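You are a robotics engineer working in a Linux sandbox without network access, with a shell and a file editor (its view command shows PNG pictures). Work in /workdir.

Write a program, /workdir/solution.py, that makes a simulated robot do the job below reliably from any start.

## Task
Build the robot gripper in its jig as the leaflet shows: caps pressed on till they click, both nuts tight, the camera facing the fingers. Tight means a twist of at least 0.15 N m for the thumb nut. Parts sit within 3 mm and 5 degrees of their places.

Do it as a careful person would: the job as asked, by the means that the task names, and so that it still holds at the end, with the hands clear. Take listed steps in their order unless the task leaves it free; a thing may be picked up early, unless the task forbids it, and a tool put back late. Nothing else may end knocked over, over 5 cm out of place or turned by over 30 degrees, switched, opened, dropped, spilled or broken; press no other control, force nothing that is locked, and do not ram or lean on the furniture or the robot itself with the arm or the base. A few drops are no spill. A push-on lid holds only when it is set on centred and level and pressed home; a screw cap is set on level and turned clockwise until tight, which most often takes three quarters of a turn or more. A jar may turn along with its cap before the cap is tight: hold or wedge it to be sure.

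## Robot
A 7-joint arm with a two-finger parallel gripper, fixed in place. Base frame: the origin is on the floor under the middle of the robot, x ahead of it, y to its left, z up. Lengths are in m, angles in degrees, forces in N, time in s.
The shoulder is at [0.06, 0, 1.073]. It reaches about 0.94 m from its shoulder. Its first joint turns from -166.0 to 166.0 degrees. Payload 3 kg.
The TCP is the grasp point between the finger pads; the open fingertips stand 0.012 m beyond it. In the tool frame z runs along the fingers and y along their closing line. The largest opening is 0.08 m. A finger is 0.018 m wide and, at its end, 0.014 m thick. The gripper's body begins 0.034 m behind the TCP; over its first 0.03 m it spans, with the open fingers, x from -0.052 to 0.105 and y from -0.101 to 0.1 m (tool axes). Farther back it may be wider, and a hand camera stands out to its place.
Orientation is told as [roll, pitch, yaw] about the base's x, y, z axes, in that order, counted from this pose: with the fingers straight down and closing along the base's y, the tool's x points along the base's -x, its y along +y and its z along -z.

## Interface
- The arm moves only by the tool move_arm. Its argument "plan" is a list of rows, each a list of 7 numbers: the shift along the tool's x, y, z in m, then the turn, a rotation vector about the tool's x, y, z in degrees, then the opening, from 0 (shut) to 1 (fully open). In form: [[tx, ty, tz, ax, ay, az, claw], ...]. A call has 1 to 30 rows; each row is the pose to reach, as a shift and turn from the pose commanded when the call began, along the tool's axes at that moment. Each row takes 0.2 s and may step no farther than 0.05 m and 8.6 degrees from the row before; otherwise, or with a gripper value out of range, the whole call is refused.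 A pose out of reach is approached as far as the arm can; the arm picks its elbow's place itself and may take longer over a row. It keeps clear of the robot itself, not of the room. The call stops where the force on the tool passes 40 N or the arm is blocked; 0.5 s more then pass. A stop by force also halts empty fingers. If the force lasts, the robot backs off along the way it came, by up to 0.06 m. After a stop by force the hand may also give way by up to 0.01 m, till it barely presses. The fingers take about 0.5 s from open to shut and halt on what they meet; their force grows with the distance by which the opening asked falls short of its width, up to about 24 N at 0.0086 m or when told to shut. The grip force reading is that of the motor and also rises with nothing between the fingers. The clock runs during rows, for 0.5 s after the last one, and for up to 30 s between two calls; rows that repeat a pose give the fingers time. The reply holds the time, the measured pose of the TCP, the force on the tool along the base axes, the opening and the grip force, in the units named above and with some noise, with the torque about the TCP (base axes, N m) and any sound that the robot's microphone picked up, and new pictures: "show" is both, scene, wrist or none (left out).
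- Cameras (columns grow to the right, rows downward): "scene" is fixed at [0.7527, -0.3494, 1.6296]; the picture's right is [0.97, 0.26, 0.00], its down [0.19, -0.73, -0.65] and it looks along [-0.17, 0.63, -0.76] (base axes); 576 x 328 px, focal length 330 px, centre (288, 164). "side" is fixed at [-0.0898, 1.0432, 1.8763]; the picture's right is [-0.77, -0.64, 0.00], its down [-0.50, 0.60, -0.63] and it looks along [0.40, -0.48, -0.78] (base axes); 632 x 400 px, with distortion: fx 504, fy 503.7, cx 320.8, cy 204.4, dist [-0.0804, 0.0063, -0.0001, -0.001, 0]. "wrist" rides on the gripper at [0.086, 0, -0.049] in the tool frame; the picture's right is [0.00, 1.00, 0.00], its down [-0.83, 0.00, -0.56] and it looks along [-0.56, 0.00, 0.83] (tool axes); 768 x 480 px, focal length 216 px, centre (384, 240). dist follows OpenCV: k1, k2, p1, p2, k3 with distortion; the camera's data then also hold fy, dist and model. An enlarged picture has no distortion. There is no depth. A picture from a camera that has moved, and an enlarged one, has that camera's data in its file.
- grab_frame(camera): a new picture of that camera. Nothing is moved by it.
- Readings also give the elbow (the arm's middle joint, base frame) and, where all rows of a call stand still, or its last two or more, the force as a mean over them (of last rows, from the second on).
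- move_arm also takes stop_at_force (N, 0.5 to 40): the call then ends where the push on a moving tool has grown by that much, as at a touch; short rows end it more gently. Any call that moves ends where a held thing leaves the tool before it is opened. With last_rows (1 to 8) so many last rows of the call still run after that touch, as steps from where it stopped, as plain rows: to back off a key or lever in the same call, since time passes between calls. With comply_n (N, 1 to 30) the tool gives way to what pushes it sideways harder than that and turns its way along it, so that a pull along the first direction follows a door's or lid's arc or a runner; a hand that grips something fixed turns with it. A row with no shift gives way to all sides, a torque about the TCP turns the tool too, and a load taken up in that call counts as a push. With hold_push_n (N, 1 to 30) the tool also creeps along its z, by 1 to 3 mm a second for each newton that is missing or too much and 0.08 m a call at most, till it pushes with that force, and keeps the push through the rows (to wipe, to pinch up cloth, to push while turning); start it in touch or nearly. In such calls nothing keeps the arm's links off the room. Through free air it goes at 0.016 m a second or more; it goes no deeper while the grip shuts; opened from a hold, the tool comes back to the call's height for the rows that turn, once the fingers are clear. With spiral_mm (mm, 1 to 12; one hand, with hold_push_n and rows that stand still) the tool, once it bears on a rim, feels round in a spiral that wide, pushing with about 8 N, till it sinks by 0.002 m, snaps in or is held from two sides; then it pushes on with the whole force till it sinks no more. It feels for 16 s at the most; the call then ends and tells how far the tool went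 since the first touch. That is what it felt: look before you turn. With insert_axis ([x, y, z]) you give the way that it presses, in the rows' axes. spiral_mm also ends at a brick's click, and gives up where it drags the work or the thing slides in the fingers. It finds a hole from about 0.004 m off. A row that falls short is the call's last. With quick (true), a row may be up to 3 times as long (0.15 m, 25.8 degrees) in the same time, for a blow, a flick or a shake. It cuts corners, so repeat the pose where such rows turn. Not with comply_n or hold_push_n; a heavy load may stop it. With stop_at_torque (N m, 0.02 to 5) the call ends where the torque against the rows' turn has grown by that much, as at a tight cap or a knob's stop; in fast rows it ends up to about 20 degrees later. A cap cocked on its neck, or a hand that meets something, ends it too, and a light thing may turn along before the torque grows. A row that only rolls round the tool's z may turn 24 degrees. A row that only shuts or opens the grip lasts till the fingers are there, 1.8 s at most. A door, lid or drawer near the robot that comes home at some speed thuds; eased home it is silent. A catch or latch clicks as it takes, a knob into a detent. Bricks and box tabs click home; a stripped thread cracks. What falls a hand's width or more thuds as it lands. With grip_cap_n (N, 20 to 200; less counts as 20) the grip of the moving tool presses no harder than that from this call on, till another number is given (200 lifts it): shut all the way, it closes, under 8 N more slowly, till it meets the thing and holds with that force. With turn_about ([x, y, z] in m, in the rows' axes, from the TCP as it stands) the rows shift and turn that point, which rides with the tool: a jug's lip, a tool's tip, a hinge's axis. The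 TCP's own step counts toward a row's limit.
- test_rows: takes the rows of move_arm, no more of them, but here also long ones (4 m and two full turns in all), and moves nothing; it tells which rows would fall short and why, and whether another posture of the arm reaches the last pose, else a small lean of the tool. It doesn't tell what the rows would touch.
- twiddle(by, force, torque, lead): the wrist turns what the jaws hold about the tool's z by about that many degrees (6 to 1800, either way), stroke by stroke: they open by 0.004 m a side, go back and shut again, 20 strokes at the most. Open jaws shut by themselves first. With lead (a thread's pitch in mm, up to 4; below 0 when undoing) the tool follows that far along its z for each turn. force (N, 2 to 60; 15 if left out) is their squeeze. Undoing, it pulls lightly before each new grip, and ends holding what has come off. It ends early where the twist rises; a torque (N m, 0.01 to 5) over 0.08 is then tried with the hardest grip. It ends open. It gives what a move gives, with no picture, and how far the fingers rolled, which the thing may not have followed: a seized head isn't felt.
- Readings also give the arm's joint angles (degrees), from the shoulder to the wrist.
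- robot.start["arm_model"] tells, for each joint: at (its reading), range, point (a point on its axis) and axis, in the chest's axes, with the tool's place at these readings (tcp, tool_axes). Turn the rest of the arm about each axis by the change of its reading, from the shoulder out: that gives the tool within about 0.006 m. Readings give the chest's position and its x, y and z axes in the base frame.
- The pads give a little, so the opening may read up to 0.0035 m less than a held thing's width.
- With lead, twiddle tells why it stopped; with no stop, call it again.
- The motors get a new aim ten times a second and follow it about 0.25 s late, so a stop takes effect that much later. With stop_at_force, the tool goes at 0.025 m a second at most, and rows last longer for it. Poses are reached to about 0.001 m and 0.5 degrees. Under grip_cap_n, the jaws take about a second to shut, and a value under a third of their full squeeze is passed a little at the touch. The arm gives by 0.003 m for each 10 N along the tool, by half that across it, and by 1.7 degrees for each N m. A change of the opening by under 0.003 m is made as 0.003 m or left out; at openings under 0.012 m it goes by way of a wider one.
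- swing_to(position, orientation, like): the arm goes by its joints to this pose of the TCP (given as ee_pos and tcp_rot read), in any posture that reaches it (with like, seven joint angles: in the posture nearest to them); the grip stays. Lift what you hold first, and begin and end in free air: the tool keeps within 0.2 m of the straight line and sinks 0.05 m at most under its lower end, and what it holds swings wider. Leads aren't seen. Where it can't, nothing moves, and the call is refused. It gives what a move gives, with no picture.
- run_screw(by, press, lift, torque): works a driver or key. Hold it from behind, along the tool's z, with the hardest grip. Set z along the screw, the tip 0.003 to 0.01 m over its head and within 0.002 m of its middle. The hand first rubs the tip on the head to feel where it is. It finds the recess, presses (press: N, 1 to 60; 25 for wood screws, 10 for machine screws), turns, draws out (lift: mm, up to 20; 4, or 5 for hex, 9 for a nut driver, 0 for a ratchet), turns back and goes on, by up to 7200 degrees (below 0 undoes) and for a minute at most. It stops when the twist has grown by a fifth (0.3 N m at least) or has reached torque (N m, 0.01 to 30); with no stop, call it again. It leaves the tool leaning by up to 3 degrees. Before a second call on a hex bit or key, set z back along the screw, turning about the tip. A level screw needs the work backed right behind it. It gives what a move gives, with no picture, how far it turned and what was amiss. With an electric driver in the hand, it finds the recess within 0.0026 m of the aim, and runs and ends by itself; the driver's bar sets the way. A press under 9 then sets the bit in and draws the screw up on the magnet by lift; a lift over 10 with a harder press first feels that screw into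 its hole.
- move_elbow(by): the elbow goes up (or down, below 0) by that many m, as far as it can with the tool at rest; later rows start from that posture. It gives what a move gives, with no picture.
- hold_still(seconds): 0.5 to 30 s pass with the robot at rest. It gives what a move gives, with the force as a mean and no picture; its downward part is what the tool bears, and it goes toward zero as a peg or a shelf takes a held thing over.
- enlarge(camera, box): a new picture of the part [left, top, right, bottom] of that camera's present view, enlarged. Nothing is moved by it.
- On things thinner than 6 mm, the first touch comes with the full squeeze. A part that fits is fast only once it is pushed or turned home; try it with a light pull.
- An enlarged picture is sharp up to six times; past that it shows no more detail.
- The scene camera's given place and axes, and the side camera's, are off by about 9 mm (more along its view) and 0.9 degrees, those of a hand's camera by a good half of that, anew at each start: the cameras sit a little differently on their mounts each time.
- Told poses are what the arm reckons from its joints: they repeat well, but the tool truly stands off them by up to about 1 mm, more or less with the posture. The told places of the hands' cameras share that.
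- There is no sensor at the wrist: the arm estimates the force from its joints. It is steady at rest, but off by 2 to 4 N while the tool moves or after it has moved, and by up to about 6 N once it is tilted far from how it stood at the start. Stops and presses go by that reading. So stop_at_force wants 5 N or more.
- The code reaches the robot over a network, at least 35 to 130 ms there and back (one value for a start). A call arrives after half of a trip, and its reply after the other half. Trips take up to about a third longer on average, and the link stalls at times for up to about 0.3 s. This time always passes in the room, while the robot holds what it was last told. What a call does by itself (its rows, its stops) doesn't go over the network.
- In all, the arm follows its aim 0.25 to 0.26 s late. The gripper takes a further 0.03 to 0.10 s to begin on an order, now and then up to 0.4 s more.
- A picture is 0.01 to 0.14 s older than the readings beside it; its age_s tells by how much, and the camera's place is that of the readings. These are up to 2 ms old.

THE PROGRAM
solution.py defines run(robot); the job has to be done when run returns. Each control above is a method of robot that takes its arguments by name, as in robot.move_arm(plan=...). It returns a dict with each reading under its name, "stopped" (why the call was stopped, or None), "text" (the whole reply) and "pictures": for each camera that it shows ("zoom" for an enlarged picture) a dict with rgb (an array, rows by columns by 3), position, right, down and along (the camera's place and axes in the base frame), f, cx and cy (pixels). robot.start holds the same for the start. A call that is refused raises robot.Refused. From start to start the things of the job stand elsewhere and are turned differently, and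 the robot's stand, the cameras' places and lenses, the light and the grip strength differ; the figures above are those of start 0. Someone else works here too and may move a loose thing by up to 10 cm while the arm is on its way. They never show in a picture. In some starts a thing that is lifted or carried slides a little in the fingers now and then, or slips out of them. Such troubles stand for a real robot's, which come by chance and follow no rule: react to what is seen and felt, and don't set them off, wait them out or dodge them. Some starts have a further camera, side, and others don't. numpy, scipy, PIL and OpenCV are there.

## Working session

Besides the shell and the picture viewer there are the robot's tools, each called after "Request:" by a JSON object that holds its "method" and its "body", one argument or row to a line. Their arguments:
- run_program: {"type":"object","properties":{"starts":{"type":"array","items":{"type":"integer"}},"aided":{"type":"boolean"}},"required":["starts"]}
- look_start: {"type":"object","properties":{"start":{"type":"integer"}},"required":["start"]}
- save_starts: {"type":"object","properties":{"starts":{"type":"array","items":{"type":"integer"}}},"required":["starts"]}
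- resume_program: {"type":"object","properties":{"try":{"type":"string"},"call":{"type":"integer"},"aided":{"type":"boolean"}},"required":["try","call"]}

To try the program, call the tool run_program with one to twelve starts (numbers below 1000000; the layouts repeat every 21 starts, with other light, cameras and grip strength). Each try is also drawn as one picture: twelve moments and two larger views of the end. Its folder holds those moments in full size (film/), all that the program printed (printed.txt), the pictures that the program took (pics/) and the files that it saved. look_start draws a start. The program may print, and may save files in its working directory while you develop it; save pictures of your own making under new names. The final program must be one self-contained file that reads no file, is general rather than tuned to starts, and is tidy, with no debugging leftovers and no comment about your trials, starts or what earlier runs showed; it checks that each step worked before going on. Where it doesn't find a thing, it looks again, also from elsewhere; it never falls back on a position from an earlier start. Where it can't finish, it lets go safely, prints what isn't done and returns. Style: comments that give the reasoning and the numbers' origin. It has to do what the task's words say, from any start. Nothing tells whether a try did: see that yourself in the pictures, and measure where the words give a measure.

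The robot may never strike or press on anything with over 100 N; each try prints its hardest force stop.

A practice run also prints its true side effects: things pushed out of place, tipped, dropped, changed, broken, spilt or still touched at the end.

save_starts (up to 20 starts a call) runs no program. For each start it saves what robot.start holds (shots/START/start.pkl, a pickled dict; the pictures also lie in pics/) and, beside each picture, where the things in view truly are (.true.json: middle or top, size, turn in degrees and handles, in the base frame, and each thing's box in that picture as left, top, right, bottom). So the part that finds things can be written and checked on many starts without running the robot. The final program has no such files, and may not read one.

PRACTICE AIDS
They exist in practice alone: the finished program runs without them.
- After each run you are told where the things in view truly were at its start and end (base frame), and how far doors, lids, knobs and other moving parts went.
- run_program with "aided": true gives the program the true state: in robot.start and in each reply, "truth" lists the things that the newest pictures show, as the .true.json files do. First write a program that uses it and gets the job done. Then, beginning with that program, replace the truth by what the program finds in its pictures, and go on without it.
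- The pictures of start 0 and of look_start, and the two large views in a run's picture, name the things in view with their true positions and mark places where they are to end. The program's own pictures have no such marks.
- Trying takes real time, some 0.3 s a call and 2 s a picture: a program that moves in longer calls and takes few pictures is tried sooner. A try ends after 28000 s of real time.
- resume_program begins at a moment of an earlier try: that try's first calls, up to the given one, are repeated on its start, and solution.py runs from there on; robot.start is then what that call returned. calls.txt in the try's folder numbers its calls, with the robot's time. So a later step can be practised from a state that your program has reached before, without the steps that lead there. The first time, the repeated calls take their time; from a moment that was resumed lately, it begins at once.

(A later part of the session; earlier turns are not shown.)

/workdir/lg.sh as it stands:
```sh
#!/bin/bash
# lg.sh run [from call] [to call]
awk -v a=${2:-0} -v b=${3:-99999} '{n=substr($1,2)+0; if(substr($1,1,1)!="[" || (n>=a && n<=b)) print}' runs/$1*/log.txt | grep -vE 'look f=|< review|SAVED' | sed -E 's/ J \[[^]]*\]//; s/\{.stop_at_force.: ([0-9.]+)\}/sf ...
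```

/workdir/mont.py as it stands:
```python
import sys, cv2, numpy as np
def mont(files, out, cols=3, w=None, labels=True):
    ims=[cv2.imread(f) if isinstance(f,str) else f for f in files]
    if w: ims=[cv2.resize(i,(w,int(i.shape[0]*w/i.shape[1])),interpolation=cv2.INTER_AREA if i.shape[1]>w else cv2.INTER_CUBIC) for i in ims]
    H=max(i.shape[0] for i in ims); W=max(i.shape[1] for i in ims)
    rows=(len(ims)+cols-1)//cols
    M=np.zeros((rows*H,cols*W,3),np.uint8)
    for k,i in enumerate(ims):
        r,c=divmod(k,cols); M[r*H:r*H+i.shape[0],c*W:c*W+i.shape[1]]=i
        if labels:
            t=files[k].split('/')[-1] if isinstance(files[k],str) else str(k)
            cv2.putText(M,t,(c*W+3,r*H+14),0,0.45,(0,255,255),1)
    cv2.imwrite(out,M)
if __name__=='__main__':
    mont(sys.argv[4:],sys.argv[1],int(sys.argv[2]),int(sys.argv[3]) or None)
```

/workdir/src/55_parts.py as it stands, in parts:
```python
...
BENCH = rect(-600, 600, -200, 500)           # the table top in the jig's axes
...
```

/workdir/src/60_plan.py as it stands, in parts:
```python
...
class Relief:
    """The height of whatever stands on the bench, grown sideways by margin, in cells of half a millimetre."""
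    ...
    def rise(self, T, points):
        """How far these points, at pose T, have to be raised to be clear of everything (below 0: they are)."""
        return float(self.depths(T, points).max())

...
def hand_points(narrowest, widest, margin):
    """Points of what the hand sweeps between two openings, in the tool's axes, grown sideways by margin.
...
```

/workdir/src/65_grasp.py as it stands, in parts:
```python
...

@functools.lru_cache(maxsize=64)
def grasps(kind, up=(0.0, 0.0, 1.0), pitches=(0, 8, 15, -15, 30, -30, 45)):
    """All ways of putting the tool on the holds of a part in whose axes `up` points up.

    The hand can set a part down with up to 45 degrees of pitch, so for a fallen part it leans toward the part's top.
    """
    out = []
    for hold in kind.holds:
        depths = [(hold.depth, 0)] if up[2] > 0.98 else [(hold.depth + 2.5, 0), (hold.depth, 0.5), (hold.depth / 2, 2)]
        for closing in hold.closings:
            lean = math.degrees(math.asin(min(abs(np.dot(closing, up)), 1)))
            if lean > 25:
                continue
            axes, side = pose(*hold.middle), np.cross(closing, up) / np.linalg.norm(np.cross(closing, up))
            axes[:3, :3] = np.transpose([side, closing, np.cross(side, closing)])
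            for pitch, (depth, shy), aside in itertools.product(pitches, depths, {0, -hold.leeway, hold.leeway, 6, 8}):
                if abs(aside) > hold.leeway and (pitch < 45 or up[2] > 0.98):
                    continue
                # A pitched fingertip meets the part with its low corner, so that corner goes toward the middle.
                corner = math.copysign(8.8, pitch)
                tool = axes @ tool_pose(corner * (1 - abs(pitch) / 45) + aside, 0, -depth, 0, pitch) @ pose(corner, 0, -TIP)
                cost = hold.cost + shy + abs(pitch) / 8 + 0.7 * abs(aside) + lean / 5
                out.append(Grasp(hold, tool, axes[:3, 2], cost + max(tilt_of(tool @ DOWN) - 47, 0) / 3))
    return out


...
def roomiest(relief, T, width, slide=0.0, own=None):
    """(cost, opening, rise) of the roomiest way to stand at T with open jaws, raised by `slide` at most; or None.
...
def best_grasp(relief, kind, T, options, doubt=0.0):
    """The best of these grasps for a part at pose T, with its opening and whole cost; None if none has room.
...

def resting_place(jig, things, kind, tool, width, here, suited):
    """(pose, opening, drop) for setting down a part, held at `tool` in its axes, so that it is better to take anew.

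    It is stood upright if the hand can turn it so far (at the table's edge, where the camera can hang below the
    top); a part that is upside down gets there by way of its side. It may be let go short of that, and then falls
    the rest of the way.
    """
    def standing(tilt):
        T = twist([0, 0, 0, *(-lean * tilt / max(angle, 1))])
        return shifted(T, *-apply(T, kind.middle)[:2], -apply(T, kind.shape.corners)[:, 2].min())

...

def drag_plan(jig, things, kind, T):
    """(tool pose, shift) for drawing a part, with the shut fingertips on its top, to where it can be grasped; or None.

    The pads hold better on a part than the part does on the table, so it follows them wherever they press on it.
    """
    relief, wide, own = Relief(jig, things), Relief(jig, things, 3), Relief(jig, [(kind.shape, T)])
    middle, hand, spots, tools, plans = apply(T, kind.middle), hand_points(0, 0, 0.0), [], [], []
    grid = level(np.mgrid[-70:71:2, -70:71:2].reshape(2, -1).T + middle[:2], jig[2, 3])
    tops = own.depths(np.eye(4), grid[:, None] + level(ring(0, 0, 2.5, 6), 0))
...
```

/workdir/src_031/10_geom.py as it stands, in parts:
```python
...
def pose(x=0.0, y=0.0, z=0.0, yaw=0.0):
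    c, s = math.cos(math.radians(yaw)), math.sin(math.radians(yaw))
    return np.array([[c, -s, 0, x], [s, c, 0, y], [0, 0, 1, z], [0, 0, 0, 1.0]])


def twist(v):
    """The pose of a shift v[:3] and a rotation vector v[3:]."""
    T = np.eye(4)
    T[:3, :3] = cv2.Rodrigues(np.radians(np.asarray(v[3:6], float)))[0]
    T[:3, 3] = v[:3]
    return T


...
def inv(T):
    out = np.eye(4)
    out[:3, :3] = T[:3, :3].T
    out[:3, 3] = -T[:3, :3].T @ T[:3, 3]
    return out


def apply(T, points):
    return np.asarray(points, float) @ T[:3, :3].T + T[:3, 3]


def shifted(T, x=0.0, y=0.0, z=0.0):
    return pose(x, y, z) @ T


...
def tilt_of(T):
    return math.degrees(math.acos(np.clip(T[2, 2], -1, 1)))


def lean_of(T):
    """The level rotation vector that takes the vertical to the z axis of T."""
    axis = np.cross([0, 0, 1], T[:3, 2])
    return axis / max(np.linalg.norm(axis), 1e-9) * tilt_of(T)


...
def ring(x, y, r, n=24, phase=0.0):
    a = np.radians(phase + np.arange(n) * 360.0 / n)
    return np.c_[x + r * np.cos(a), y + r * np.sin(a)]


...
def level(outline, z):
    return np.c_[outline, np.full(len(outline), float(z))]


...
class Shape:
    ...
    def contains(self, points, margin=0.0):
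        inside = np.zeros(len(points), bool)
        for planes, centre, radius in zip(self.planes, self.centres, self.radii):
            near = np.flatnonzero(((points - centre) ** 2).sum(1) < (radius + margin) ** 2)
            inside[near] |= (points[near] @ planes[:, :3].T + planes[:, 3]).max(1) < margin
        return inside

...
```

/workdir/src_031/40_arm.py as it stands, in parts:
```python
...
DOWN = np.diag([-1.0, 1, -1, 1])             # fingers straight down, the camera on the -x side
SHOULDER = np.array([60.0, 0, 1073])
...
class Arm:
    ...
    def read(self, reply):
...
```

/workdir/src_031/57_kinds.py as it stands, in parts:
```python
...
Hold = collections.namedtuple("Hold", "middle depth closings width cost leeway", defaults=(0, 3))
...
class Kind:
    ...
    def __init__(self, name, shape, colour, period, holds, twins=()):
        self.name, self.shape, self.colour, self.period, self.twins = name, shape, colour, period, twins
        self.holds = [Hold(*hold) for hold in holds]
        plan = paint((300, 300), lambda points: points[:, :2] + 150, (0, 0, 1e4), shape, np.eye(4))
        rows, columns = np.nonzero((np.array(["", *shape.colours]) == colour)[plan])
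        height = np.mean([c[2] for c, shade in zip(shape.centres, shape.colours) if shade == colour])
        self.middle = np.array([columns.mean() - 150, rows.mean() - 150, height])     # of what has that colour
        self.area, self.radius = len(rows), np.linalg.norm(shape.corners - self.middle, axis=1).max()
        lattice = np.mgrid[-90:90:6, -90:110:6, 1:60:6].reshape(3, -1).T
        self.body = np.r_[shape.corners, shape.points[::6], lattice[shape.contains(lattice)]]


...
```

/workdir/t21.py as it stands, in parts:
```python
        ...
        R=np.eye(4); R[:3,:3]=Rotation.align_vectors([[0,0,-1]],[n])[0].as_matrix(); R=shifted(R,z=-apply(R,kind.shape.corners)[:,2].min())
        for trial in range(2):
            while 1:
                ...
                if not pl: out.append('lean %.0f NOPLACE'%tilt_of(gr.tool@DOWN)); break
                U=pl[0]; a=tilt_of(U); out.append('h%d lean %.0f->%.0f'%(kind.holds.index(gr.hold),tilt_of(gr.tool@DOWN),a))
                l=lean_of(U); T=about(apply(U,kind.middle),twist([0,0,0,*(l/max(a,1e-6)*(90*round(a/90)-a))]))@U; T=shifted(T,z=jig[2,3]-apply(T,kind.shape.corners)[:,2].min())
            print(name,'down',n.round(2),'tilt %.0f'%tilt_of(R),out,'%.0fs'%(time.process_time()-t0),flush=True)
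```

```bash
cd /workdir; W=200 ./lg.sh 032_start29 | grep -aE 'PUSH|< search' | cut -c1-160; ls runs/032_start29/pics | head -30 | tr '\n' ' '; python mont.py v/a.png 3 600 $(ls runs/032_start29/pics/*zoom*.png | sed -n '1p;2p;3p;6p;7p;8p')
```

```text
[310 608] PUSH 2 top 17.46862945319674 back -2.4002382671905025
[323 644] < search blue finger [-324.8 -23.2 9. ] -> blue finger 1.00 [-375.7 -25.6 6.7 49.2 90.4]
[323 644] PUSH 12 top 17.490755874560364 back -2.398304286641519
[337 685] < search blue finger [-338.1 4.7 9. ] -> blue finger 1.00 [-365.8 -28.3 7. 88.7 90.1]
[337 685] PUSH 30 top 17.619921429557394 back -2.3514606516139906
[350 721] < search blue finger [-357. 19.2 9.1] -> blue finger 1.00 [-374. -26.2 13.4 16.4 8.2]
360_zoom.json 360_zoom.png 363_zoom.json 363_zoom.png 367_zoom.json 367_zoom.png 369_zoom.json 369_zoom.png 372_zoom.json 372_zoom.png 374_zoom.json 374_zoom.png 378_zoom.json 378_zoom.png 382_zoom.json 382_zoom.png 384_zoom.json 384_zoom.png 387_zoom.json 387_zoom.png 389_zoom.json 389_zoom.png 392_zoom.json 392_zoom.png 396_zoom.json 396_zoom.png 398_zoom.json 398_zoom.png 400_zoom.json 400_zoom.png 
```

View /workdir/v/a.png

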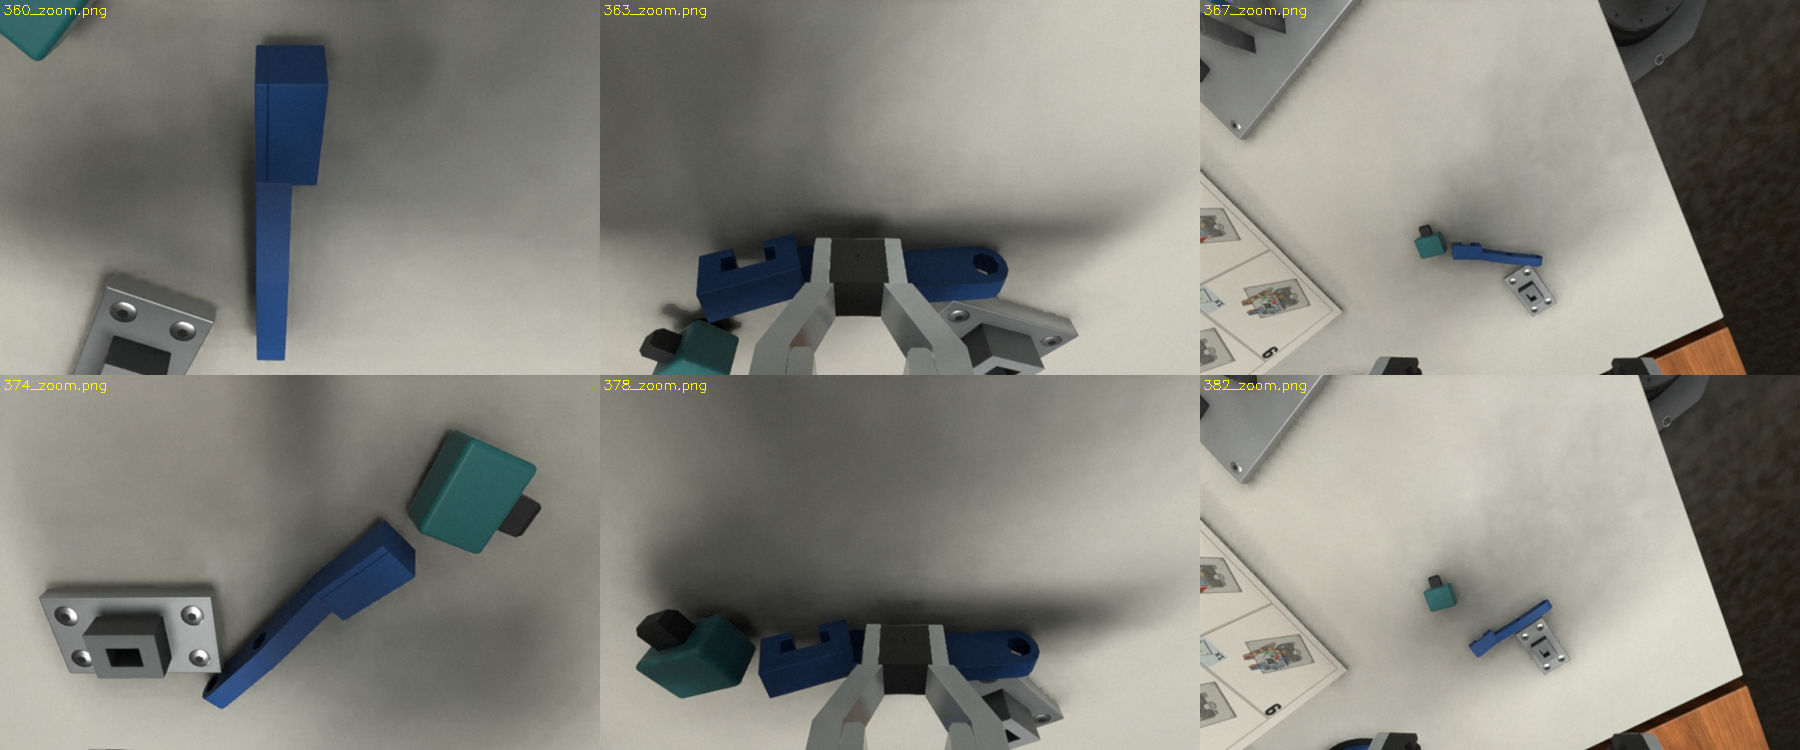

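```bash
cd /workdir && python - <<'EOF'
p='src/57_kinds.py'; s=open(p).read()
s=s.replace('''        lattice = np.mgrid[-90:90:6, -90:110:6, 1:60:6].reshape(3, -1).T
        self.body = np.r_[shape.corners, shape.points[::6], lattice[shape.contains(lattice)]]
''','''        lattice = np.mgrid[-90:91:2, -90:111:2, 1:60:2].reshape(3, -1).T
        inside = lattice[shape.contains(lattice)]
        self.centroid = inside.mean(0)
        self.body = np.r_[shape.corners, shape.points[::6], inside[(inside % 6 < 2).all(1)]]
''')
open(p,'w').write(s)

p='src/65_grasp.py'; s=open(p).read()
s=s.replace('''@functools.lru_cache(maxsize=64)
def grasps(''','''def raised(up):
    """The shortest turn that takes the direction `up` to the vertical."""
    return twist([0, 0, 0, *Rotation.align_vectors([[0, 0, 1]], [up])[0].as_rotvec(degrees=True)])


def pinches(kind, up):
    """Holds on whatever stands out on either side of a fallen part, where that lies well within the pads' friction."""
    holds = []
    for yaw in range(0, 180, 15):
        axes = pose(*kind.centroid) @ inv(raised(up)) @ pose(yaw=yaw)
        points = apply(inv(axes), kind.shape.points)
        points = points[(np.abs(points[:, 0]) < 7) & (points[:, 2] > points[:, 2].min() + 4)]
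        a, b = (points[out > out.max() - 0.7].mean(0) for out in (-points[:, 1], points[:, 1]))
        x, width, z = np.abs(b - a)
        if width < 70 and math.hypot(x, z) < 0.45 * width:
            closings = tuple(axes[:3, 1]), tuple(-axes[:3, 1])
            holds.append(Hold(tuple(apply(axes, (a + b) / 2)), (x + z) / 2 + 2, closings, width, 7, 0))
    return holds


@functools.lru_cache(maxsize=64)
def grasps(''')
s=s.replace("    for hold in kind.holds:\n        depths","    for hold in kind.holds + (pinches(kind, up) if up[2] < 0.9 else []):\n        depths")
old=s[s.index("def resting_place("):s.index("def drag_plan(")]
new='''def standing(kind, T):
    """A part that is turned as in T, standing on the origin."""
    return shifted(T, *-apply(T, kind.middle)[:2], -apply(T, kind.shape.corners)[:, 2].min())


def settled(kind, T):
    """How a part comes to rest that is let go gently at T: it tips for as long as that lowers its centroid."""
    for step in (4, 1, 0.25):
        tips = [twist([0, 0, 0, *axis]) for axis in np.r_[np.zeros((1, 3)), level(ring(0, 0, step, 72), 0)]]
        while k := np.argmin([((kind.centroid - kind.shape.corners) @ (tip @ T)[2, :3]).max() + 1e-3 * bool(j)
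                              for j, tip in enumerate(tips)]):
            T = tips[k] @ T
    return standing(kind, T)


def stances(kind, tool, suited):
    """(pose, pose once settled, grasps for then) for letting go of a part held at `tool` in its axes, best first.

    The hand turns it toward upright by leaning; a rolled hand can push it some 20 degrees farther as it opens.
    """
    def free(grasp):
        hand = hand_points(grasp.hold.width + 2.4, grasp.hold.width + 4.4, 0.9)
        return (apply(rest @ grasp.tool, hand)[:, 2].min() > -5
                and not kind.shape.contains(apply(grasp.tool, hand), 0.3).any())

    lean, out = lean_of(tool @ DOWN), []
    angle = float(np.linalg.norm(lean))
    axis = -lean / max(angle, 1)
    for tilt in {max(angle - hand, 0) for hand in (50, 45, 36, 27, 22, 10, 0)}:
        rest = settled(kind, twist([0, 0, 0, *axis * max(tilt - 20 * abs(axis @ tool[:3, 0]), 0)]))
        again = suited if tilt_of(rest) < 10 else grasps(kind, tuple(rest[2, :3].round(2)))
        again = list(itertools.islice(filter(free, sorted(again, key=lambda grasp: grasp.cost)), 60))
        if again:
            cost = again[0].cost + tilt_of(rest) / 10 + abs(tilt - tilt_of(rest)) / 20
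            out.append((cost, standing(kind, twist([0, 0, 0, *axis * tilt])), rest, again))
    return [stance[1:] for stance in sorted(out, key=lambda stance: stance[0])]


def resting_place(jig, things, kind, tool, width, here, suited):
    """(pose, opening, drop) for setting down a part, held at `tool` in its axes, so that it is better to take anew.

    The hand can lean most at the table's edge, where it may hang below the top.
    """
    relief, crowd = Relief(jig, things), Relief(jig, things, 45)
    spots = apply(jig, level(np.mgrid[-510:511:30, -170:191:20].reshape(2, -1).T, 0))
    spots = spots[np.abs(np.linalg.norm(spots[:, :2] - SHOULDER[:2], axis=1) - 590) < 160]
    distances = np.linalg.norm(spots[:, :2] - here[:2], axis=1)
    for stance, rest, again in stances(kind, tool, suited):
        room = max(15, apply(stance, kind.shape.corners)[:, 2].max() * (tilt_of(stance) > 3))     # to fall over in
        free, best = Relief(jig, things, room), None
        for k, yaw in itertools.product(np.argsort(distances), range(0, 360, 20)):
            if best and distances[k] / 100 > best[0] - again[0].cost - 0.8 + min(1.5 - distances[k] / 200, 0):
                break
            T = pose(*spots[k], yaw) @ stance
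            edge = apply(inv(jig) @ T, kind.shape.corners)[:, 1].min() - BENCH[0, 1]
            if edge < room or free.rise(T, kind.body[::3]) > 0.5:
                continue
            down = roomiest(relief, T @ tool, width, 6 if kind.middle[2] < 20 else 1)    # tall parts bear no drop
            grasp = down and best_grasp(relief, kind, pose(*spots[k], yaw) @ rest, again)
            if grasp:
                cost = down[0] + grasp.cost + distances[k] / 100 + max(60 - edge, 0) / 30
                cost += 2.5 * (crowd.rise(T, kind.body[::3]) > 0.5)      # it might be in another part's way
                if not best or cost < best[0]:
                    best = cost, T, *down[1:]
        if best:
            return best[1:]
    return None


'''
new=new.replace(" + min(1.5 - distances[k] / 200, 0)","")
s=s.replace(old,new); open(p,'w').write(s)
EOF
python - <<'EOF'
s=open('/workdir/t21.py').read()
s=s.replace("out.append('h%d lean %.0f->%.0f'%(kind.holds.index(gr.hold),tilt_of(gr.tool@DOWN),a))","out.append('%s lean %.0f->%.0f d%.0f'%('h%d'%kind.holds.index(gr.hold) if gr.hold in kind.holds else 'pinch',tilt_of(gr.tool@DOWN),a,pl[2]))")
i=s.index("                l=lean_of(U)"); j=s.index("            print(name")
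s=s[:i]+"""                S,rest,_=next(x for x in stances(kind,gr.tool,suited) if abs(tilt_of(x[0])-a)<.01); T=U@inv(S)@rest
"""+s[j:]
s=s.replace("for trial in range(2)","for trial in range(1)")
open('/workdir/t21.py','w').write(s)
EOF
(timeout 560 python t21.py 3 "blue finger" "guide link" pad > v/t21a.txt 2>&1 &) ; timeout 560 python t21.py 1 "orange gear link" cap nut pinion servo > v/t21b.txt 2>&1; cat v/t21a.txt v/t21b.txt
```

```text
blue finger down [-0.   -0.09  1.  ] tilt 175 ['h2 lean 130->94 d0', 'h4 lean 90->90 d0', 'h4 lean 90->90 d0', 'h4 lean 90->90 d0', 'h4 lean 90->90 d0'] 36s
blue finger down [-0.98  0.21 -0.  ] tilt 90 ['h4 lean 90->63 d6', 'OK'] 11s
blue finger down [ 0.95 -0.31 -0.  ] tilt 90 ['h4 lean 90->90 d0', 'h4 lean 90->90 d0', 'h4 lean 90->90 d0', 'h4 lean 90->90 d0', 'h4 lean 90->90 d0'] 43s
blue finger down [-0. -0. -1.] tilt 0 ['OK'] 0s
guide link down [ 0.  1. -0.] tilt 90 ['h3 lean 60->15 d5', 'OK'] 4s
guide link down [ 0. -1. -0.] tilt 90 ['h3 lean 45->9 d6', 'OK'] 7s
guide link down [ 0. -0. -1.] tilt 0 ['OK'] 0s
guide link down [-0.12 -0.02  0.99] tilt 173 ['h1 lean 143->107 d0', 'h3 lean 45->9 d6', 'OK'] 12s
pad down [ 0.51 -0.63  0.59] tilt 126 ['pinch lean 88->88 d0', 'h1 lean 45->0 d0', 'OK'] 7s
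pad down [ 0.51  0.63 -0.59] tilt 54 ['pinch lean 46->24 d6', 'OK'] 16s
pad down [ 0.51 -0.63 -0.59] tilt 54 ['pinch lean 47->25 d5', 'OK'] 16s
pad down [0.51 0.63 0.59] tilt 126 ['pinch lean 101->91 d0', 'h1 lean 45->0 d0', 'OK'] 8s
pad down [-1.  0. -0.] tilt 90 ['h4 lean 45->0 d2', 'OK'] 4s
pad down [ 0.57 -0.82  0.  ] tilt 90 ['pinch lean 48->21 d6', 'OK'] 11s
pad down [1. 0. 0.] tilt 90 ['h1 lean 60->10 d0', 'OK'] 2s
pad down [0.57 0.82 0.  ] tilt 90 ['pinch lean 45->0 d6', 'OK'] 6s
pad down [ 0. -0.  1.] tilt 180 ['h0 lean 135->90 d1', 'pinch lean 45->0 d6', 'OK'] 9s
orange gear link down [0.23 0.95 0.19] tilt 101 ['h2 lean 90->63 d5', 'OK'] 7s
orange gear link down [-0.05 -0.63  0.77] tilt 141 ['pinch lean 100->64 d6', 'OK'] 11s
orange gear link down [ 0.23 -0.95  0.19] tilt 101 ['h2 lean 90->63 d5', 'OK'] 13s
orange gear link down [0.11 0.86 0.49] tilt 120 ['pinch lean 119->109 d2', 'h2 lean 90->68 d6', 'OK'] 30s
orange gear link down [ 0.11 -0.86  0.49] tilt 120 ['pinch lean 119->109 d2', 'h2 lean 90->68 d6', 'OK'] 30s
orange gear link down [-0.05  0.63  0.77] tilt 141 ['pinch lean 114->78 d0', 'OK'] 10s
orange gear link down [-1. -0. -0.] tilt 90 ['h1 lean 60->10 d2', 'OK'] 3s
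orange gear link down [-0.12 -0.02  0.99] tilt 173 ['h1 lean 128->78 d6', 'OK'] 16s
orange gear link down [ 0.  0. -1.] tilt 0 ['OK'] 0s
cap down [ 0.99 -0.13  0.  ] tilt 90 ['h0 lean 75->25 d6', 'OK'] 19s
cap down [ 0.  0. -1.] tilt 0 ['OK'] 0s
cap down [ 0. -0.  1.] tilt 180 ['h0 lean 135->90 d6', 'h0 lean 45->9 d6', 'OK'] 13s
nut down [ 0.92 -0.38  0.  ] tilt 90 ['h0 lean 60->10 d4', 'OK'] 5s
nut down [-0.1  -0.78 -0.62] tilt 52 ['h0 lean 44->0 d4', 'OK'] 5s
nut down [ 0. -0.  1.] tilt 180 ['h0 lean 135->90 d4', 'h0 lean 45->0 d6', 'OK'] 5s
nut down [ 0.  0. -1.] tilt 0 ['OK'] 0s
pinion down [-0.62 -0.62  0.48] tilt 118 ['h1 lean 74->24 d6', 'OK'] 3s
pinion down [-0.71 -0.71 -0.  ] tilt 90 ['h1 lean 60->10 d6', 'OK'] 3s
pinion down [ 0.  0. -1.] tilt 0 ['OK'] 0s
pinion down [-0.  0.  1.] tilt 180 ['h1 lean 135->85 d1', 'h1 lean 45->9 d6', 'OK'] 11s
servo down [-0.  1. -0.] tilt 90 ['h0 lean 45->0 d0', 'OK'] 2s
servo down [-0. -1. -0.] tilt 90 ['h3 lean 60->60 d0', 'h3 lean 45->0 d0', 'OK'] 5s
servo down [-0.97  0.   -0.23] tilt 77 ['h2 lean 47->0 d0', 'OK'] 0s
servo down [ 0.  0. -1.] tilt 0 ['h2 lean 0->0 d0', 'OK'] 0s
servo down [-0.82 -0.    0.57] tilt 124 ['h2 lean 117->90 d0', 'h2 lean 47->0 d0', 'OK'] 4s
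servo down [-0.41  0.    0.91] tilt 156 ['h2 lean 156->129 d0', 'h2 lean 80->44 d1', 'OK'] 5s
servo down [ 0.84 -0.    0.55] tilt 123 ['h2 lean 93->71 d0', 'h2 lean 47->0 d1', 'OK'] 2s
servo down [ 0.97 -0.   -0.23] tilt 77 ['h2 lean 47->0 d1', 'OK'] 3s
```

```bash
cd /workdir && wc -l src/*.py && cat src/80_job.py
```

```text
    12 src/00_head.py
   201 src/10_geom.py
   150 src/20_shapes.py
   153 src/30_fit.py
   115 src/40_arm.py
    57 src/50_find.py
   304 src/55_parts.py
   116 src/57_kinds.py
   136 src/60_plan.py
   209 src/65_grasp.py
   263 src/70_bench.py
   176 src/80_job.py
   195 src/85_build.py
  2087 total
# ---------------------------------------------------------------- handling the parts

class Lost(Exception):
    """The part has left the jaws."""


class Hand:
    """Takes up loose parts, carries them and sets them down, and knows how they sit in the jaws."""

    def __init__(self, robot):
        self.arm = Arm(robot)
        self.bench = Bench(self.arm)
        self.kind = self.grasp = self.held = None        # what is in the jaws, by which grasp, its pose in the tool
        self.doubt, self._suited = 0.0, {}

    def suited(self, kind):
        """The grasps that suit the next seat for a part of this kind."""
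        step = next(step for step in STEPS if step.kind is kind and step not in self.bench.built)
        if step not in self._suited:
            then = self.bench.things(least=np.inf, steps=STEPS[:STEPS.index(step)])
            self._suited[step] = suited_grasps(Relief(self.bench.jig, then), step)
        return self._suited[step]

    def choose(self, part, things=None):
        """A grasp that also suits the seat if there is one, else any that gets the part up; None if none does."""
        relief, kind = Relief(self.bench.jig, things or self.bench.things(part)), part.kind
        options = self.suited(kind) if not things and tilt_of(part.T) < 25 else []
        return (best_grasp(relief, kind, part.T, options, self.doubt)
                or best_grasp(relief, kind, part.T, grasps(kind, tuple(part.T[2, :3].round(2))), self.doubt))

    def first_for(self, part):
        """The part to lay hands on in order to get at this one: itself, or one in the way. None if nothing helps."""
        bench = self.bench
        if self.choose(part):
            return part
        grasp, in_the_way = self.choose(part, bench.things(least=np.inf)), []
        if grasp:
            hand = hand_points(grasp.hold.width, grasp.opening, 2.5)
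            in_the_way = [other for other in bench.loose if other is not part
                          and Relief(bench.jig, [(other.kind.shape, other.T)]).rise(part.T @ grasp.tool, hand) > 0]
        return (next((other for other in in_the_way if self.choose(other)), None)
                or next((other for other in [part] + in_the_way
                         if drag_plan(bench.jig, bench.things(other), other.kind, other.T)), None))

    def drag(self, part):
        """Draws a part that is too far off or too hemmed in to be grasped along the table, with a push of some 5 N."""
        arm, bench, kind, spot = self.arm, self.bench, part.kind, middle_of(part)
        tool, shift = drag_plan(bench.jig, bench.things(part), kind, part.T)
        bench.travel(shifted(tool, z=60), 50)
        seen = bench.confirm(part)
        if seen and np.linalg.norm(middle_of(seen) - spot) < 5 and bench.travel(shifted(tool, z=10), 0):
            tool = shifted(tool, *(middle_of(seen) - spot)[:2])
            arm.feel(shifted(tool, z=6), 2, TOUCH)
            arm.feel(shifted(tool, z=-3), 1, TOUCH)
            start = shifted(arm.T, z=-1.5 if arm.stopped else 0)
            arm.follow([start] + between(start, shifted(start, *shift), 4), stop_at_force=15)
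            spot = spot + (arm.T - start)[:3, 3]
            arm.feel(shifted(arm.T, z=15), 3, 15)
            bench.forget(seen)
        if bench.lacks(kind):
            bench.search(kind, spot)

    def pick(self, part):
        """True once the part is in the jaws. It is looked at from above, and again when they stand round it."""
        arm, bench, kind, spot = self.arm, self.bench, part.kind, middle_of(part)
        grasp = self.choose(part)
        if not grasp:
            self.drag(part)
            return False
        bench.travel(part.T @ grasp.tool @ pose(z=-75), grasp.opening)
        part = bench.confirm(part)
        for _ in range(3):
            grasp = part and self.choose(part)
            if not grasp:
                break
            target, corners = part.T @ grasp.tool, apply(part.T, kind.shape.corners)
            back = part.T[:3, :3] @ grasp.back * (corners[:, 2].max() - target[2, 3] + TIP + 5)
            if not bench.travel(shifted(target, *back), grasp.opening):
                return False
            arm.feel(target, 3, TOUCH)
            part = bench.refit(part, arm.look(np.r_[corners, around(target[:3, 3], 16)]), [part.T])
            if part and self.close_on(part, grasp):
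                return True
        if not part and bench.lacks(kind):
            bench.search(kind, spot)
        return False

    def close_on(self, part, grasp):
        """Shuts the jaws if they stand within 2 mm and 2.5 degrees of the grasp. True if they then hold its width."""
        arm, seen = self.arm, inv(self.arm.T) @ part.T
        off = apply(seen, grasp.hold.middle) - apply(inv(grasp.tool), grasp.hold.middle)
        if np.abs(off).max() > 2 or (seen @ grasp.tool)[1, 1] < math.cos(math.radians(2.5)):
            return False
        arm.grip(0)
        if abs(arm.width - grasp.hold.width + 0.5) > 3:
            arm.grip(grasp.opening)
            return False
        self.bench.forget(part)
        self.kind, self.grasp, self.held = part.kind, grasp, shifted(inv(grasp.tool), off[0], 0, off[2])
        return True

    def still_held(self):
        if self.arm.width < self.grasp.hold.width - 6 or "left the tool" in self.arm.stopped:
            raise Lost

    def recover(self):
        """Looks for a part that has slipped out: it lies near where the hand has stopped."""
        arm, kind, spot = self.arm, self.kind, apply(self.arm.T @ self.held, self.kind.middle)
        self.kind = None
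        arm.go(shifted(arm.T, z=80), 10)
        self.bench.search(kind, spot)

    def carry(self, T):
        """Takes the held part to the pose T. False if the arm didn't get there."""
        arm, goal = self.arm, T @ inv(self.held)
        arrived = self.bench.travel(goal, load=apply(self.held, self.kind.body))
        self.still_held()
        if arrived and arm.T[2, 3] > goal[2, 3] + 2:
            arm.feel(goal, 4, TOUCH)
            self.still_held()
        return arrived

    def look_at_held(self, *more):
        """Finds the part's pose in the jaws anew, for it may have slid or tipped. The picture, if it shows the part."""
        kind, view = self.kind, inv(self.arm.mount)
        picture = self.arm.look(np.concatenate([apply(self.arm.T @ self.held, kind.shape.corners), *more]))
        pivot = apply(self.held, self.grasp.hold.middle)
        sights = [(picture, kind.shape, lambda x: view @ about(pivot, twist(x)) @ self.held, picture.blockers([]))]
        fit = Fit(sights, [0.5, 0.3, 0.4, 0.7, 1.0, 1.5 * bool(kind.period)])
        starts = [fit.x]
        if fit.support < 0.8:
            starts += [(x, 0, z, 0, tip, 0) for x in (-4, 0, 4) for z in (0, 3, 6, 9) for tip in range(-24, 25, 6)]
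        slid = max((Fit(sights, [4, 0.4, 5, 1.5, 15, 2 * bool(kind.period)], start=start) for start in starts),
                   key=lambda fit: fit.merit)
        if slid.merit > 1.06 * fit.merit or np.abs(fit.x[[0, 2, 4]] / (0.8, 0.8, 1.5)).max() > 1:
            fit = slid
        if fit.support < 0.5:
            return None
        self.held = about(pivot, twist(fit.x)) @ self.held
        return picture

    def slid(self, held):
        """Is the part's pose in the jaws farther from this one than seeing and gripping can account for?"""
        change = np.abs(untwist(about(-np.asarray(self.grasp.hold.middle), inv(held) @ self.held)))
        return change[:3].max() > 2 or change[3:].max() > 4

    def put_down(self):
        """Sets the held part on a free spot, turned so that it can be taken anew by a grasp that suits its seat."""
        arm, bench, kind = self.arm, self.bench, self.kind
        for _ in range(3):
            held = self.held
            plan = resting_place(bench.jig, bench.things(steps=STEPS), kind, inv(held), self.grasp.hold.width,
                                 apply(arm.T @ held, kind.middle), self.suited(kind))
            if plan is None:
                raise GiveUp(f"there is no room to set down the {kind.name}")
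            T, opening, drop = plan
            if self.carry(shifted(T, z=16)):
                self.look_at_held()
                if not self.slid(held):
                    break
        arm.feel(shifted(T, z=drop or -1.0) @ inv(self.held), 1.5, TOUCH)
        self.still_held()
        self.let_go(opening)
        if tilt_of(T) < 3:
            bench.place(kind, T)
        else:
            bench.search(kind, apply(T, kind.middle))

    def let_go(self, opening):
        arm = self.arm
        top = apply(arm.T @ self.held, self.kind.shape.corners)[:, 2].max()
        arm.grip(min(opening, self.grasp.opening))
        arm.feel(shifted(arm.T, z=top + TIP + 8 - arm.T[2, 3]), 4, 15)
        self.kind = None
```

```bash
cd /workdir && cat src/65_grasp.py
```

```text
# A grasp: the hold, the tool's pose in the part's axes, the way back from there, its cost, the opening that it comes
# with and, if it suits the part's seat, the turn of the part in that seat.
Grasp = collections.namedtuple("Grasp", "hold tool back cost opening turn", defaults=(0, None))


def raised(up):
    """The shortest turn that takes the direction `up` to the vertical."""
    return twist([0, 0, 0, *Rotation.align_vectors([[0, 0, 1]], [up])[0].as_rotvec(degrees=True)])


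def pinches(kind, up):
    """Holds on whatever stands out on either side of a fallen part, where that lies well within the pads' friction."""
    holds = []
    for yaw in range(0, 180, 15):
        axes = pose(*kind.centroid) @ inv(raised(up)) @ pose(yaw=yaw)
        points = apply(inv(axes), kind.shape.points)
        points = points[(np.abs(points[:, 0]) < 7) & (points[:, 2] > points[:, 2].min() + 4)]
        a, b = (points[out > out.max() - 0.7].mean(0) for out in (-points[:, 1], points[:, 1]))
        x, width, z = np.abs(b - a)
        if width < 70 and math.hypot(x, z) < 0.45 * width:
            closings = tuple(axes[:3, 1]), tuple(-axes[:3, 1])
            holds.append(Hold(tuple(apply(axes, (a + b) / 2)), (x + z) / 2 + 2, closings, width, 7, 0))
    return holds


@functools.lru_cache(maxsize=64)
def grasps(kind, up=(0.0, 0.0, 1.0), pitches=(0, 8, 15, -15, 30, -30, 45)):
    """All ways of putting the tool on the holds of a part in whose axes `up` points up.

    The hand can set a part down with up to 45 degrees of pitch, so for a fallen part it leans toward the part's top.
    """
    out = []
    for hold in kind.holds + (pinches(kind, up) if up[2] < 0.9 else []):
        depths = [(hold.depth, 0)] if up[2] > 0.98 else [(hold.depth + 2.5, 0), (hold.depth, 0.5), (hold.depth / 2, 2)]
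        for closing in hold.closings:
            lean = math.degrees(math.asin(min(abs(np.dot(closing, up)), 1)))
            if lean > 25:
                continue
            axes, side = pose(*hold.middle), np.cross(closing, up) / np.linalg.norm(np.cross(closing, up))
            axes[:3, :3] = np.transpose([side, closing, np.cross(side, closing)])
            for pitch, (depth, shy), aside in itertools.product(pitches, depths, {0, -hold.leeway, hold.leeway, 6, 8}):
                if abs(aside) > hold.leeway and (pitch < 45 or up[2] > 0.98):
                    continue
                # A pitched fingertip meets the part with its low corner, so that corner goes toward the middle.
                corner = math.copysign(8.8, pitch)
                tool = axes @ tool_pose(corner * (1 - abs(pitch) / 45) + aside, 0, -depth, 0, pitch) @ pose(corner, 0, -TIP)
                cost = hold.cost + shy + abs(pitch) / 8 + 0.7 * abs(aside) + lean / 5
                out.append(Grasp(hold, tool, axes[:3, 2], cost + max(tilt_of(tool @ DOWN) - 47, 0) / 3))
    return out


# The gap between each finger and the part, the room kept round the fingers, and the cost of having no more.
ROOMS = ((5.0, 5.0, 0.0), (4.0, 2.5, 0.6), (3.0, 1.5, 1.4), (2.2, 0.9, 3.0))


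def roomiest(relief, T, width, slide=0.0, own=None):
    """(cost, opening, rise) of the roomiest way to stand at T with open jaws, raised by `slide` at most; or None.

    own: the shape of the part between the jaws and the tool's pose in its axes, if that has to be missed too.
    """
    if not in_reach(T):
        return None
    options = []
    for gap, margin, cost in ROOMS:
        points = hand_points(width + 2.4, width + 2 * gap, margin)
        rise = max(relief.arm_rise(T, points), 0.0)
        if rise <= slide and not (own and own[0].contains(apply(own[1], points[points[:, 2] > -40]), 0.3).any()):
            options.append((cost + 0.5 * rise + abs(unpack(T)[5] - 30) / 150, width + 2 * gap, rise))
            if rise == 0:
                break
    return min(options, default=None)


def suited_grasps(relief, step):
    """The upright grasps that leave the hand room at a step's seat."""
    out, rooms, seat = [], {}, relief.jig @ step.seat
    for grasp in grasps(step.kind, pitches=(0,)):
        options = []
        for yaw in range(0, 360, step.kind.period or 10):
            T = seat @ pose(yaw=yaw) @ grasp.tool
            key = grasp.hold, tuple(np.rint(T[:2].ravel() * 20))
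            if key not in rooms:
                rooms[key] = roomiest(relief, T, grasp.hold.width, step.slide)
            if rooms[key]:
                options.append((rooms[key][0], yaw))
        if options:
            out.append(grasp._replace(cost=grasp.cost + min(options)[0], turn=pose(yaw=min(options)[1])))
    return out


def best_grasp(relief, kind, T, options, doubt=0.0):
    """The best of these grasps for a part at pose T, with its opening and whole cost; None if none has room.

    doubt: a random cost of up to so much on each, so that a grasp that has failed isn't chosen again and again.
    """
    best = None
    for cost, grasp in sorted(((grasp.cost + doubt * CHANCE.random(), grasp) for grasp in options), key=lambda o: o[0]):
        if best and cost >= best.cost:
            break
        room = roomiest(relief, T @ grasp.tool, grasp.hold.width, own=(kind.shape, grasp.tool))
        if room and (not best or cost + room[0] < best.cost):
            best = grasp._replace(opening=room[1], cost=cost + room[0])
    return best


def standing(kind, T):
    """A part that is turned as in T, standing on the origin."""
    return shifted(T, *-apply(T, kind.middle)[:2], -apply(T, kind.shape.corners)[:, 2].min())


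def settled(kind, T):
    """How a part comes to rest that is let go gently at T: it tips for as long as that lowers its centroid."""
    for step in (4, 1, 0.25):
        tips = [twist([0, 0, 0, *axis]) for axis in np.r_[np.zeros((1, 3)), level(ring(0, 0, step, 72), 0)]]
        while k := np.argmin([((kind.centroid - kind.shape.corners) @ (tip @ T)[2, :3]).max() + 1e-3 * bool(j)
                              for j, tip in enumerate(tips)]):
            T = tips[k] @ T
    return standing(kind, T)


def stances(kind, tool, suited):
    """(pose, pose once settled, grasps for then) for letting go of a part held at `tool` in its axes, best first.

    The hand turns it toward upright by leaning; a rolled hand can push it some 20 degrees farther as it opens.
    """
    def free(grasp):
        hand = hand_points(grasp.hold.width + 2.4, grasp.hold.width + 4.4, 0.9)
        return (apply(rest @ grasp.tool, hand)[:, 2].min() > -5
                and not kind.shape.contains(apply(grasp.tool, hand), 0.3).any())

    lean, out = lean_of(tool @ DOWN), []
    angle = float(np.linalg.norm(lean))
    axis = -lean / max(angle, 1)
    for tilt in {max(angle - hand, 0) for hand in (50, 45, 36, 27, 22, 10, 0)}:
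        rest = settled(kind, twist([0, 0, 0, *axis * max(tilt - 20 * abs(axis @ tool[:3, 0]), 0)]))
        again = suited if tilt_of(rest) < 10 else grasps(kind, tuple(rest[2, :3].round(2)))
        again = list(itertools.islice(filter(free, sorted(again, key=lambda grasp: grasp.cost)), 60))
        if again:
            cost = again[0].cost + tilt_of(rest) / 10 + abs(tilt - tilt_of(rest)) / 20
            out.append((cost, standing(kind, twist([0, 0, 0, *axis * tilt])), rest, again))
    return [stance[1:] for stance in sorted(out, key=lambda stance: stance[0])]


def resting_place(jig, things, kind, tool, width, here, suited):
    """(pose, opening, drop) for setting down a part, held at `tool` in its axes, so that it is better to take anew.

    The hand can lean most at the table's edge, where it may hang below the top.
    """
    relief, crowd = Relief(jig, things), Relief(jig, things, 45)
    spots = apply(jig, level(np.mgrid[-510:511:30, -170:191:20].reshape(2, -1).T, 0))
    spots = spots[np.abs(np.linalg.norm(spots[:, :2] - SHOULDER[:2], axis=1) - 590) < 160]
    distances = np.linalg.norm(spots[:, :2] - here[:2], axis=1)
    for stance, rest, again in stances(kind, tool, suited):
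        room = max(15, apply(stance, kind.shape.corners)[:, 2].max() * (tilt_of(stance) > 3))     # to fall over in
        free, best = Relief(jig, things, room), None
        for k, yaw in itertools.product(np.argsort(distances), range(0, 360, 20)):
            if best and distances[k] / 100 > best[0] - again[0].cost - 0.8:
                break
            T = pose(*spots[k], yaw) @ stance
            edge = apply(inv(jig) @ T, kind.shape.corners)[:, 1].min() - BENCH[0, 1]
            if edge < room or free.rise(T, kind.body[::3]) > 0.5:
                continue
            down = roomiest(relief, T @ tool, width, 6 if kind.middle[2] < 20 else 1)    # tall parts bear no drop
            grasp = down and best_grasp(relief, kind, pose(*spots[k], yaw) @ rest, again)
            if grasp:
                cost = down[0] + grasp.cost + distances[k] / 100 + max(60 - edge, 0) / 30
                cost += 2.5 * (crowd.rise(T, kind.body[::3]) > 0.5)      # it might be in another part's way
                if not best or cost < best[0]:
                    best = cost, T, *down[1:]
        if best:
            return best[1:]
    return None


def drag_plan(jig, things, kind, T):
    """(tool pose, shift) for drawing a part, with the shut fingertips on its top, to where it can be grasped; or None.

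    The pads hold better on a part than the part does on the table, so it follows them wherever they press on it.
    """
    relief, wide, own = Relief(jig, things), Relief(jig, things, 3), Relief(jig, [(kind.shape, T)])
    middle, hand, spots, tools, plans = apply(T, kind.middle), hand_points(0, 0, 0.0), [], [], []
    grid = level(np.mgrid[-70:71:2, -70:71:2].reshape(2, -1).T + middle[:2], jig[2, 3])
    tops = own.depths(np.eye(4), grid[:, None] + level(ring(0, 0, 2.5, 6), 0))
    costs = np.linalg.norm((grid - middle)[:, :2], axis=1) / 14 - tops[:, 0] / 20        # central and high is best
    for k in sorted(np.flatnonzero((tops.min(1) > 3) & (np.ptp(tops, axis=1) < 1)), key=costs.item):
        if all(np.linalg.norm(grid[k] - spot) > 13 for spot in spots):
            spots.append(grid[k])
            for yaw, pitch in itertools.product(range(0, 360, 15), (0, 15, 30, 45)):
                tool = tool_pose(*(grid[k] + (0, 0, tops[k, 0])), yaw, pitch) @ pose(5.8 * bool(pitch), 0, -TIP)
                if in_reach(tool) and own.rise(tool, hand) < 4 and wide.arm_rise(tool, hand) < -1.5:
                    tools.append((costs[k] + pitch / 15, tool))
    tools.sort(key=lambda rated: rated[0])
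    options = grasps(kind, tuple(T[2, :3].round(2)))
    for length in (40, 70, 100, 140):
        for shift in ring(0, 0, length, 16):
            stages, end = np.linspace(0, shift, length // 10 + 1)[1:], shifted(T, *shift)
            if (apply(inv(jig) @ end, kind.shape.corners)[:, 1].min() < BENCH[0, 1] + 30
                    or any(wide.rise(shifted(T, *stage), kind.body) > 1.5 for stage in stages)):
                continue
            cost, tool = next(((cost, tool) for cost, tool in tools if in_reach(shifted(tool, *shift))
                               and all(wide.arm_rise(shifted(tool, *stage), hand) < -1.5 for stage in stages)), (0, None))
            grasp = tool is not None and best_grasp(relief, kind, end, options)
            if grasp:
                plans.append((cost + grasp.cost + length / 30, tool, shift))
        if plans and min(plan[0] for plan in plans) < 7:
            break
    return min(plans, key=lambda plan: plan[0])[1:] if plans else None
```

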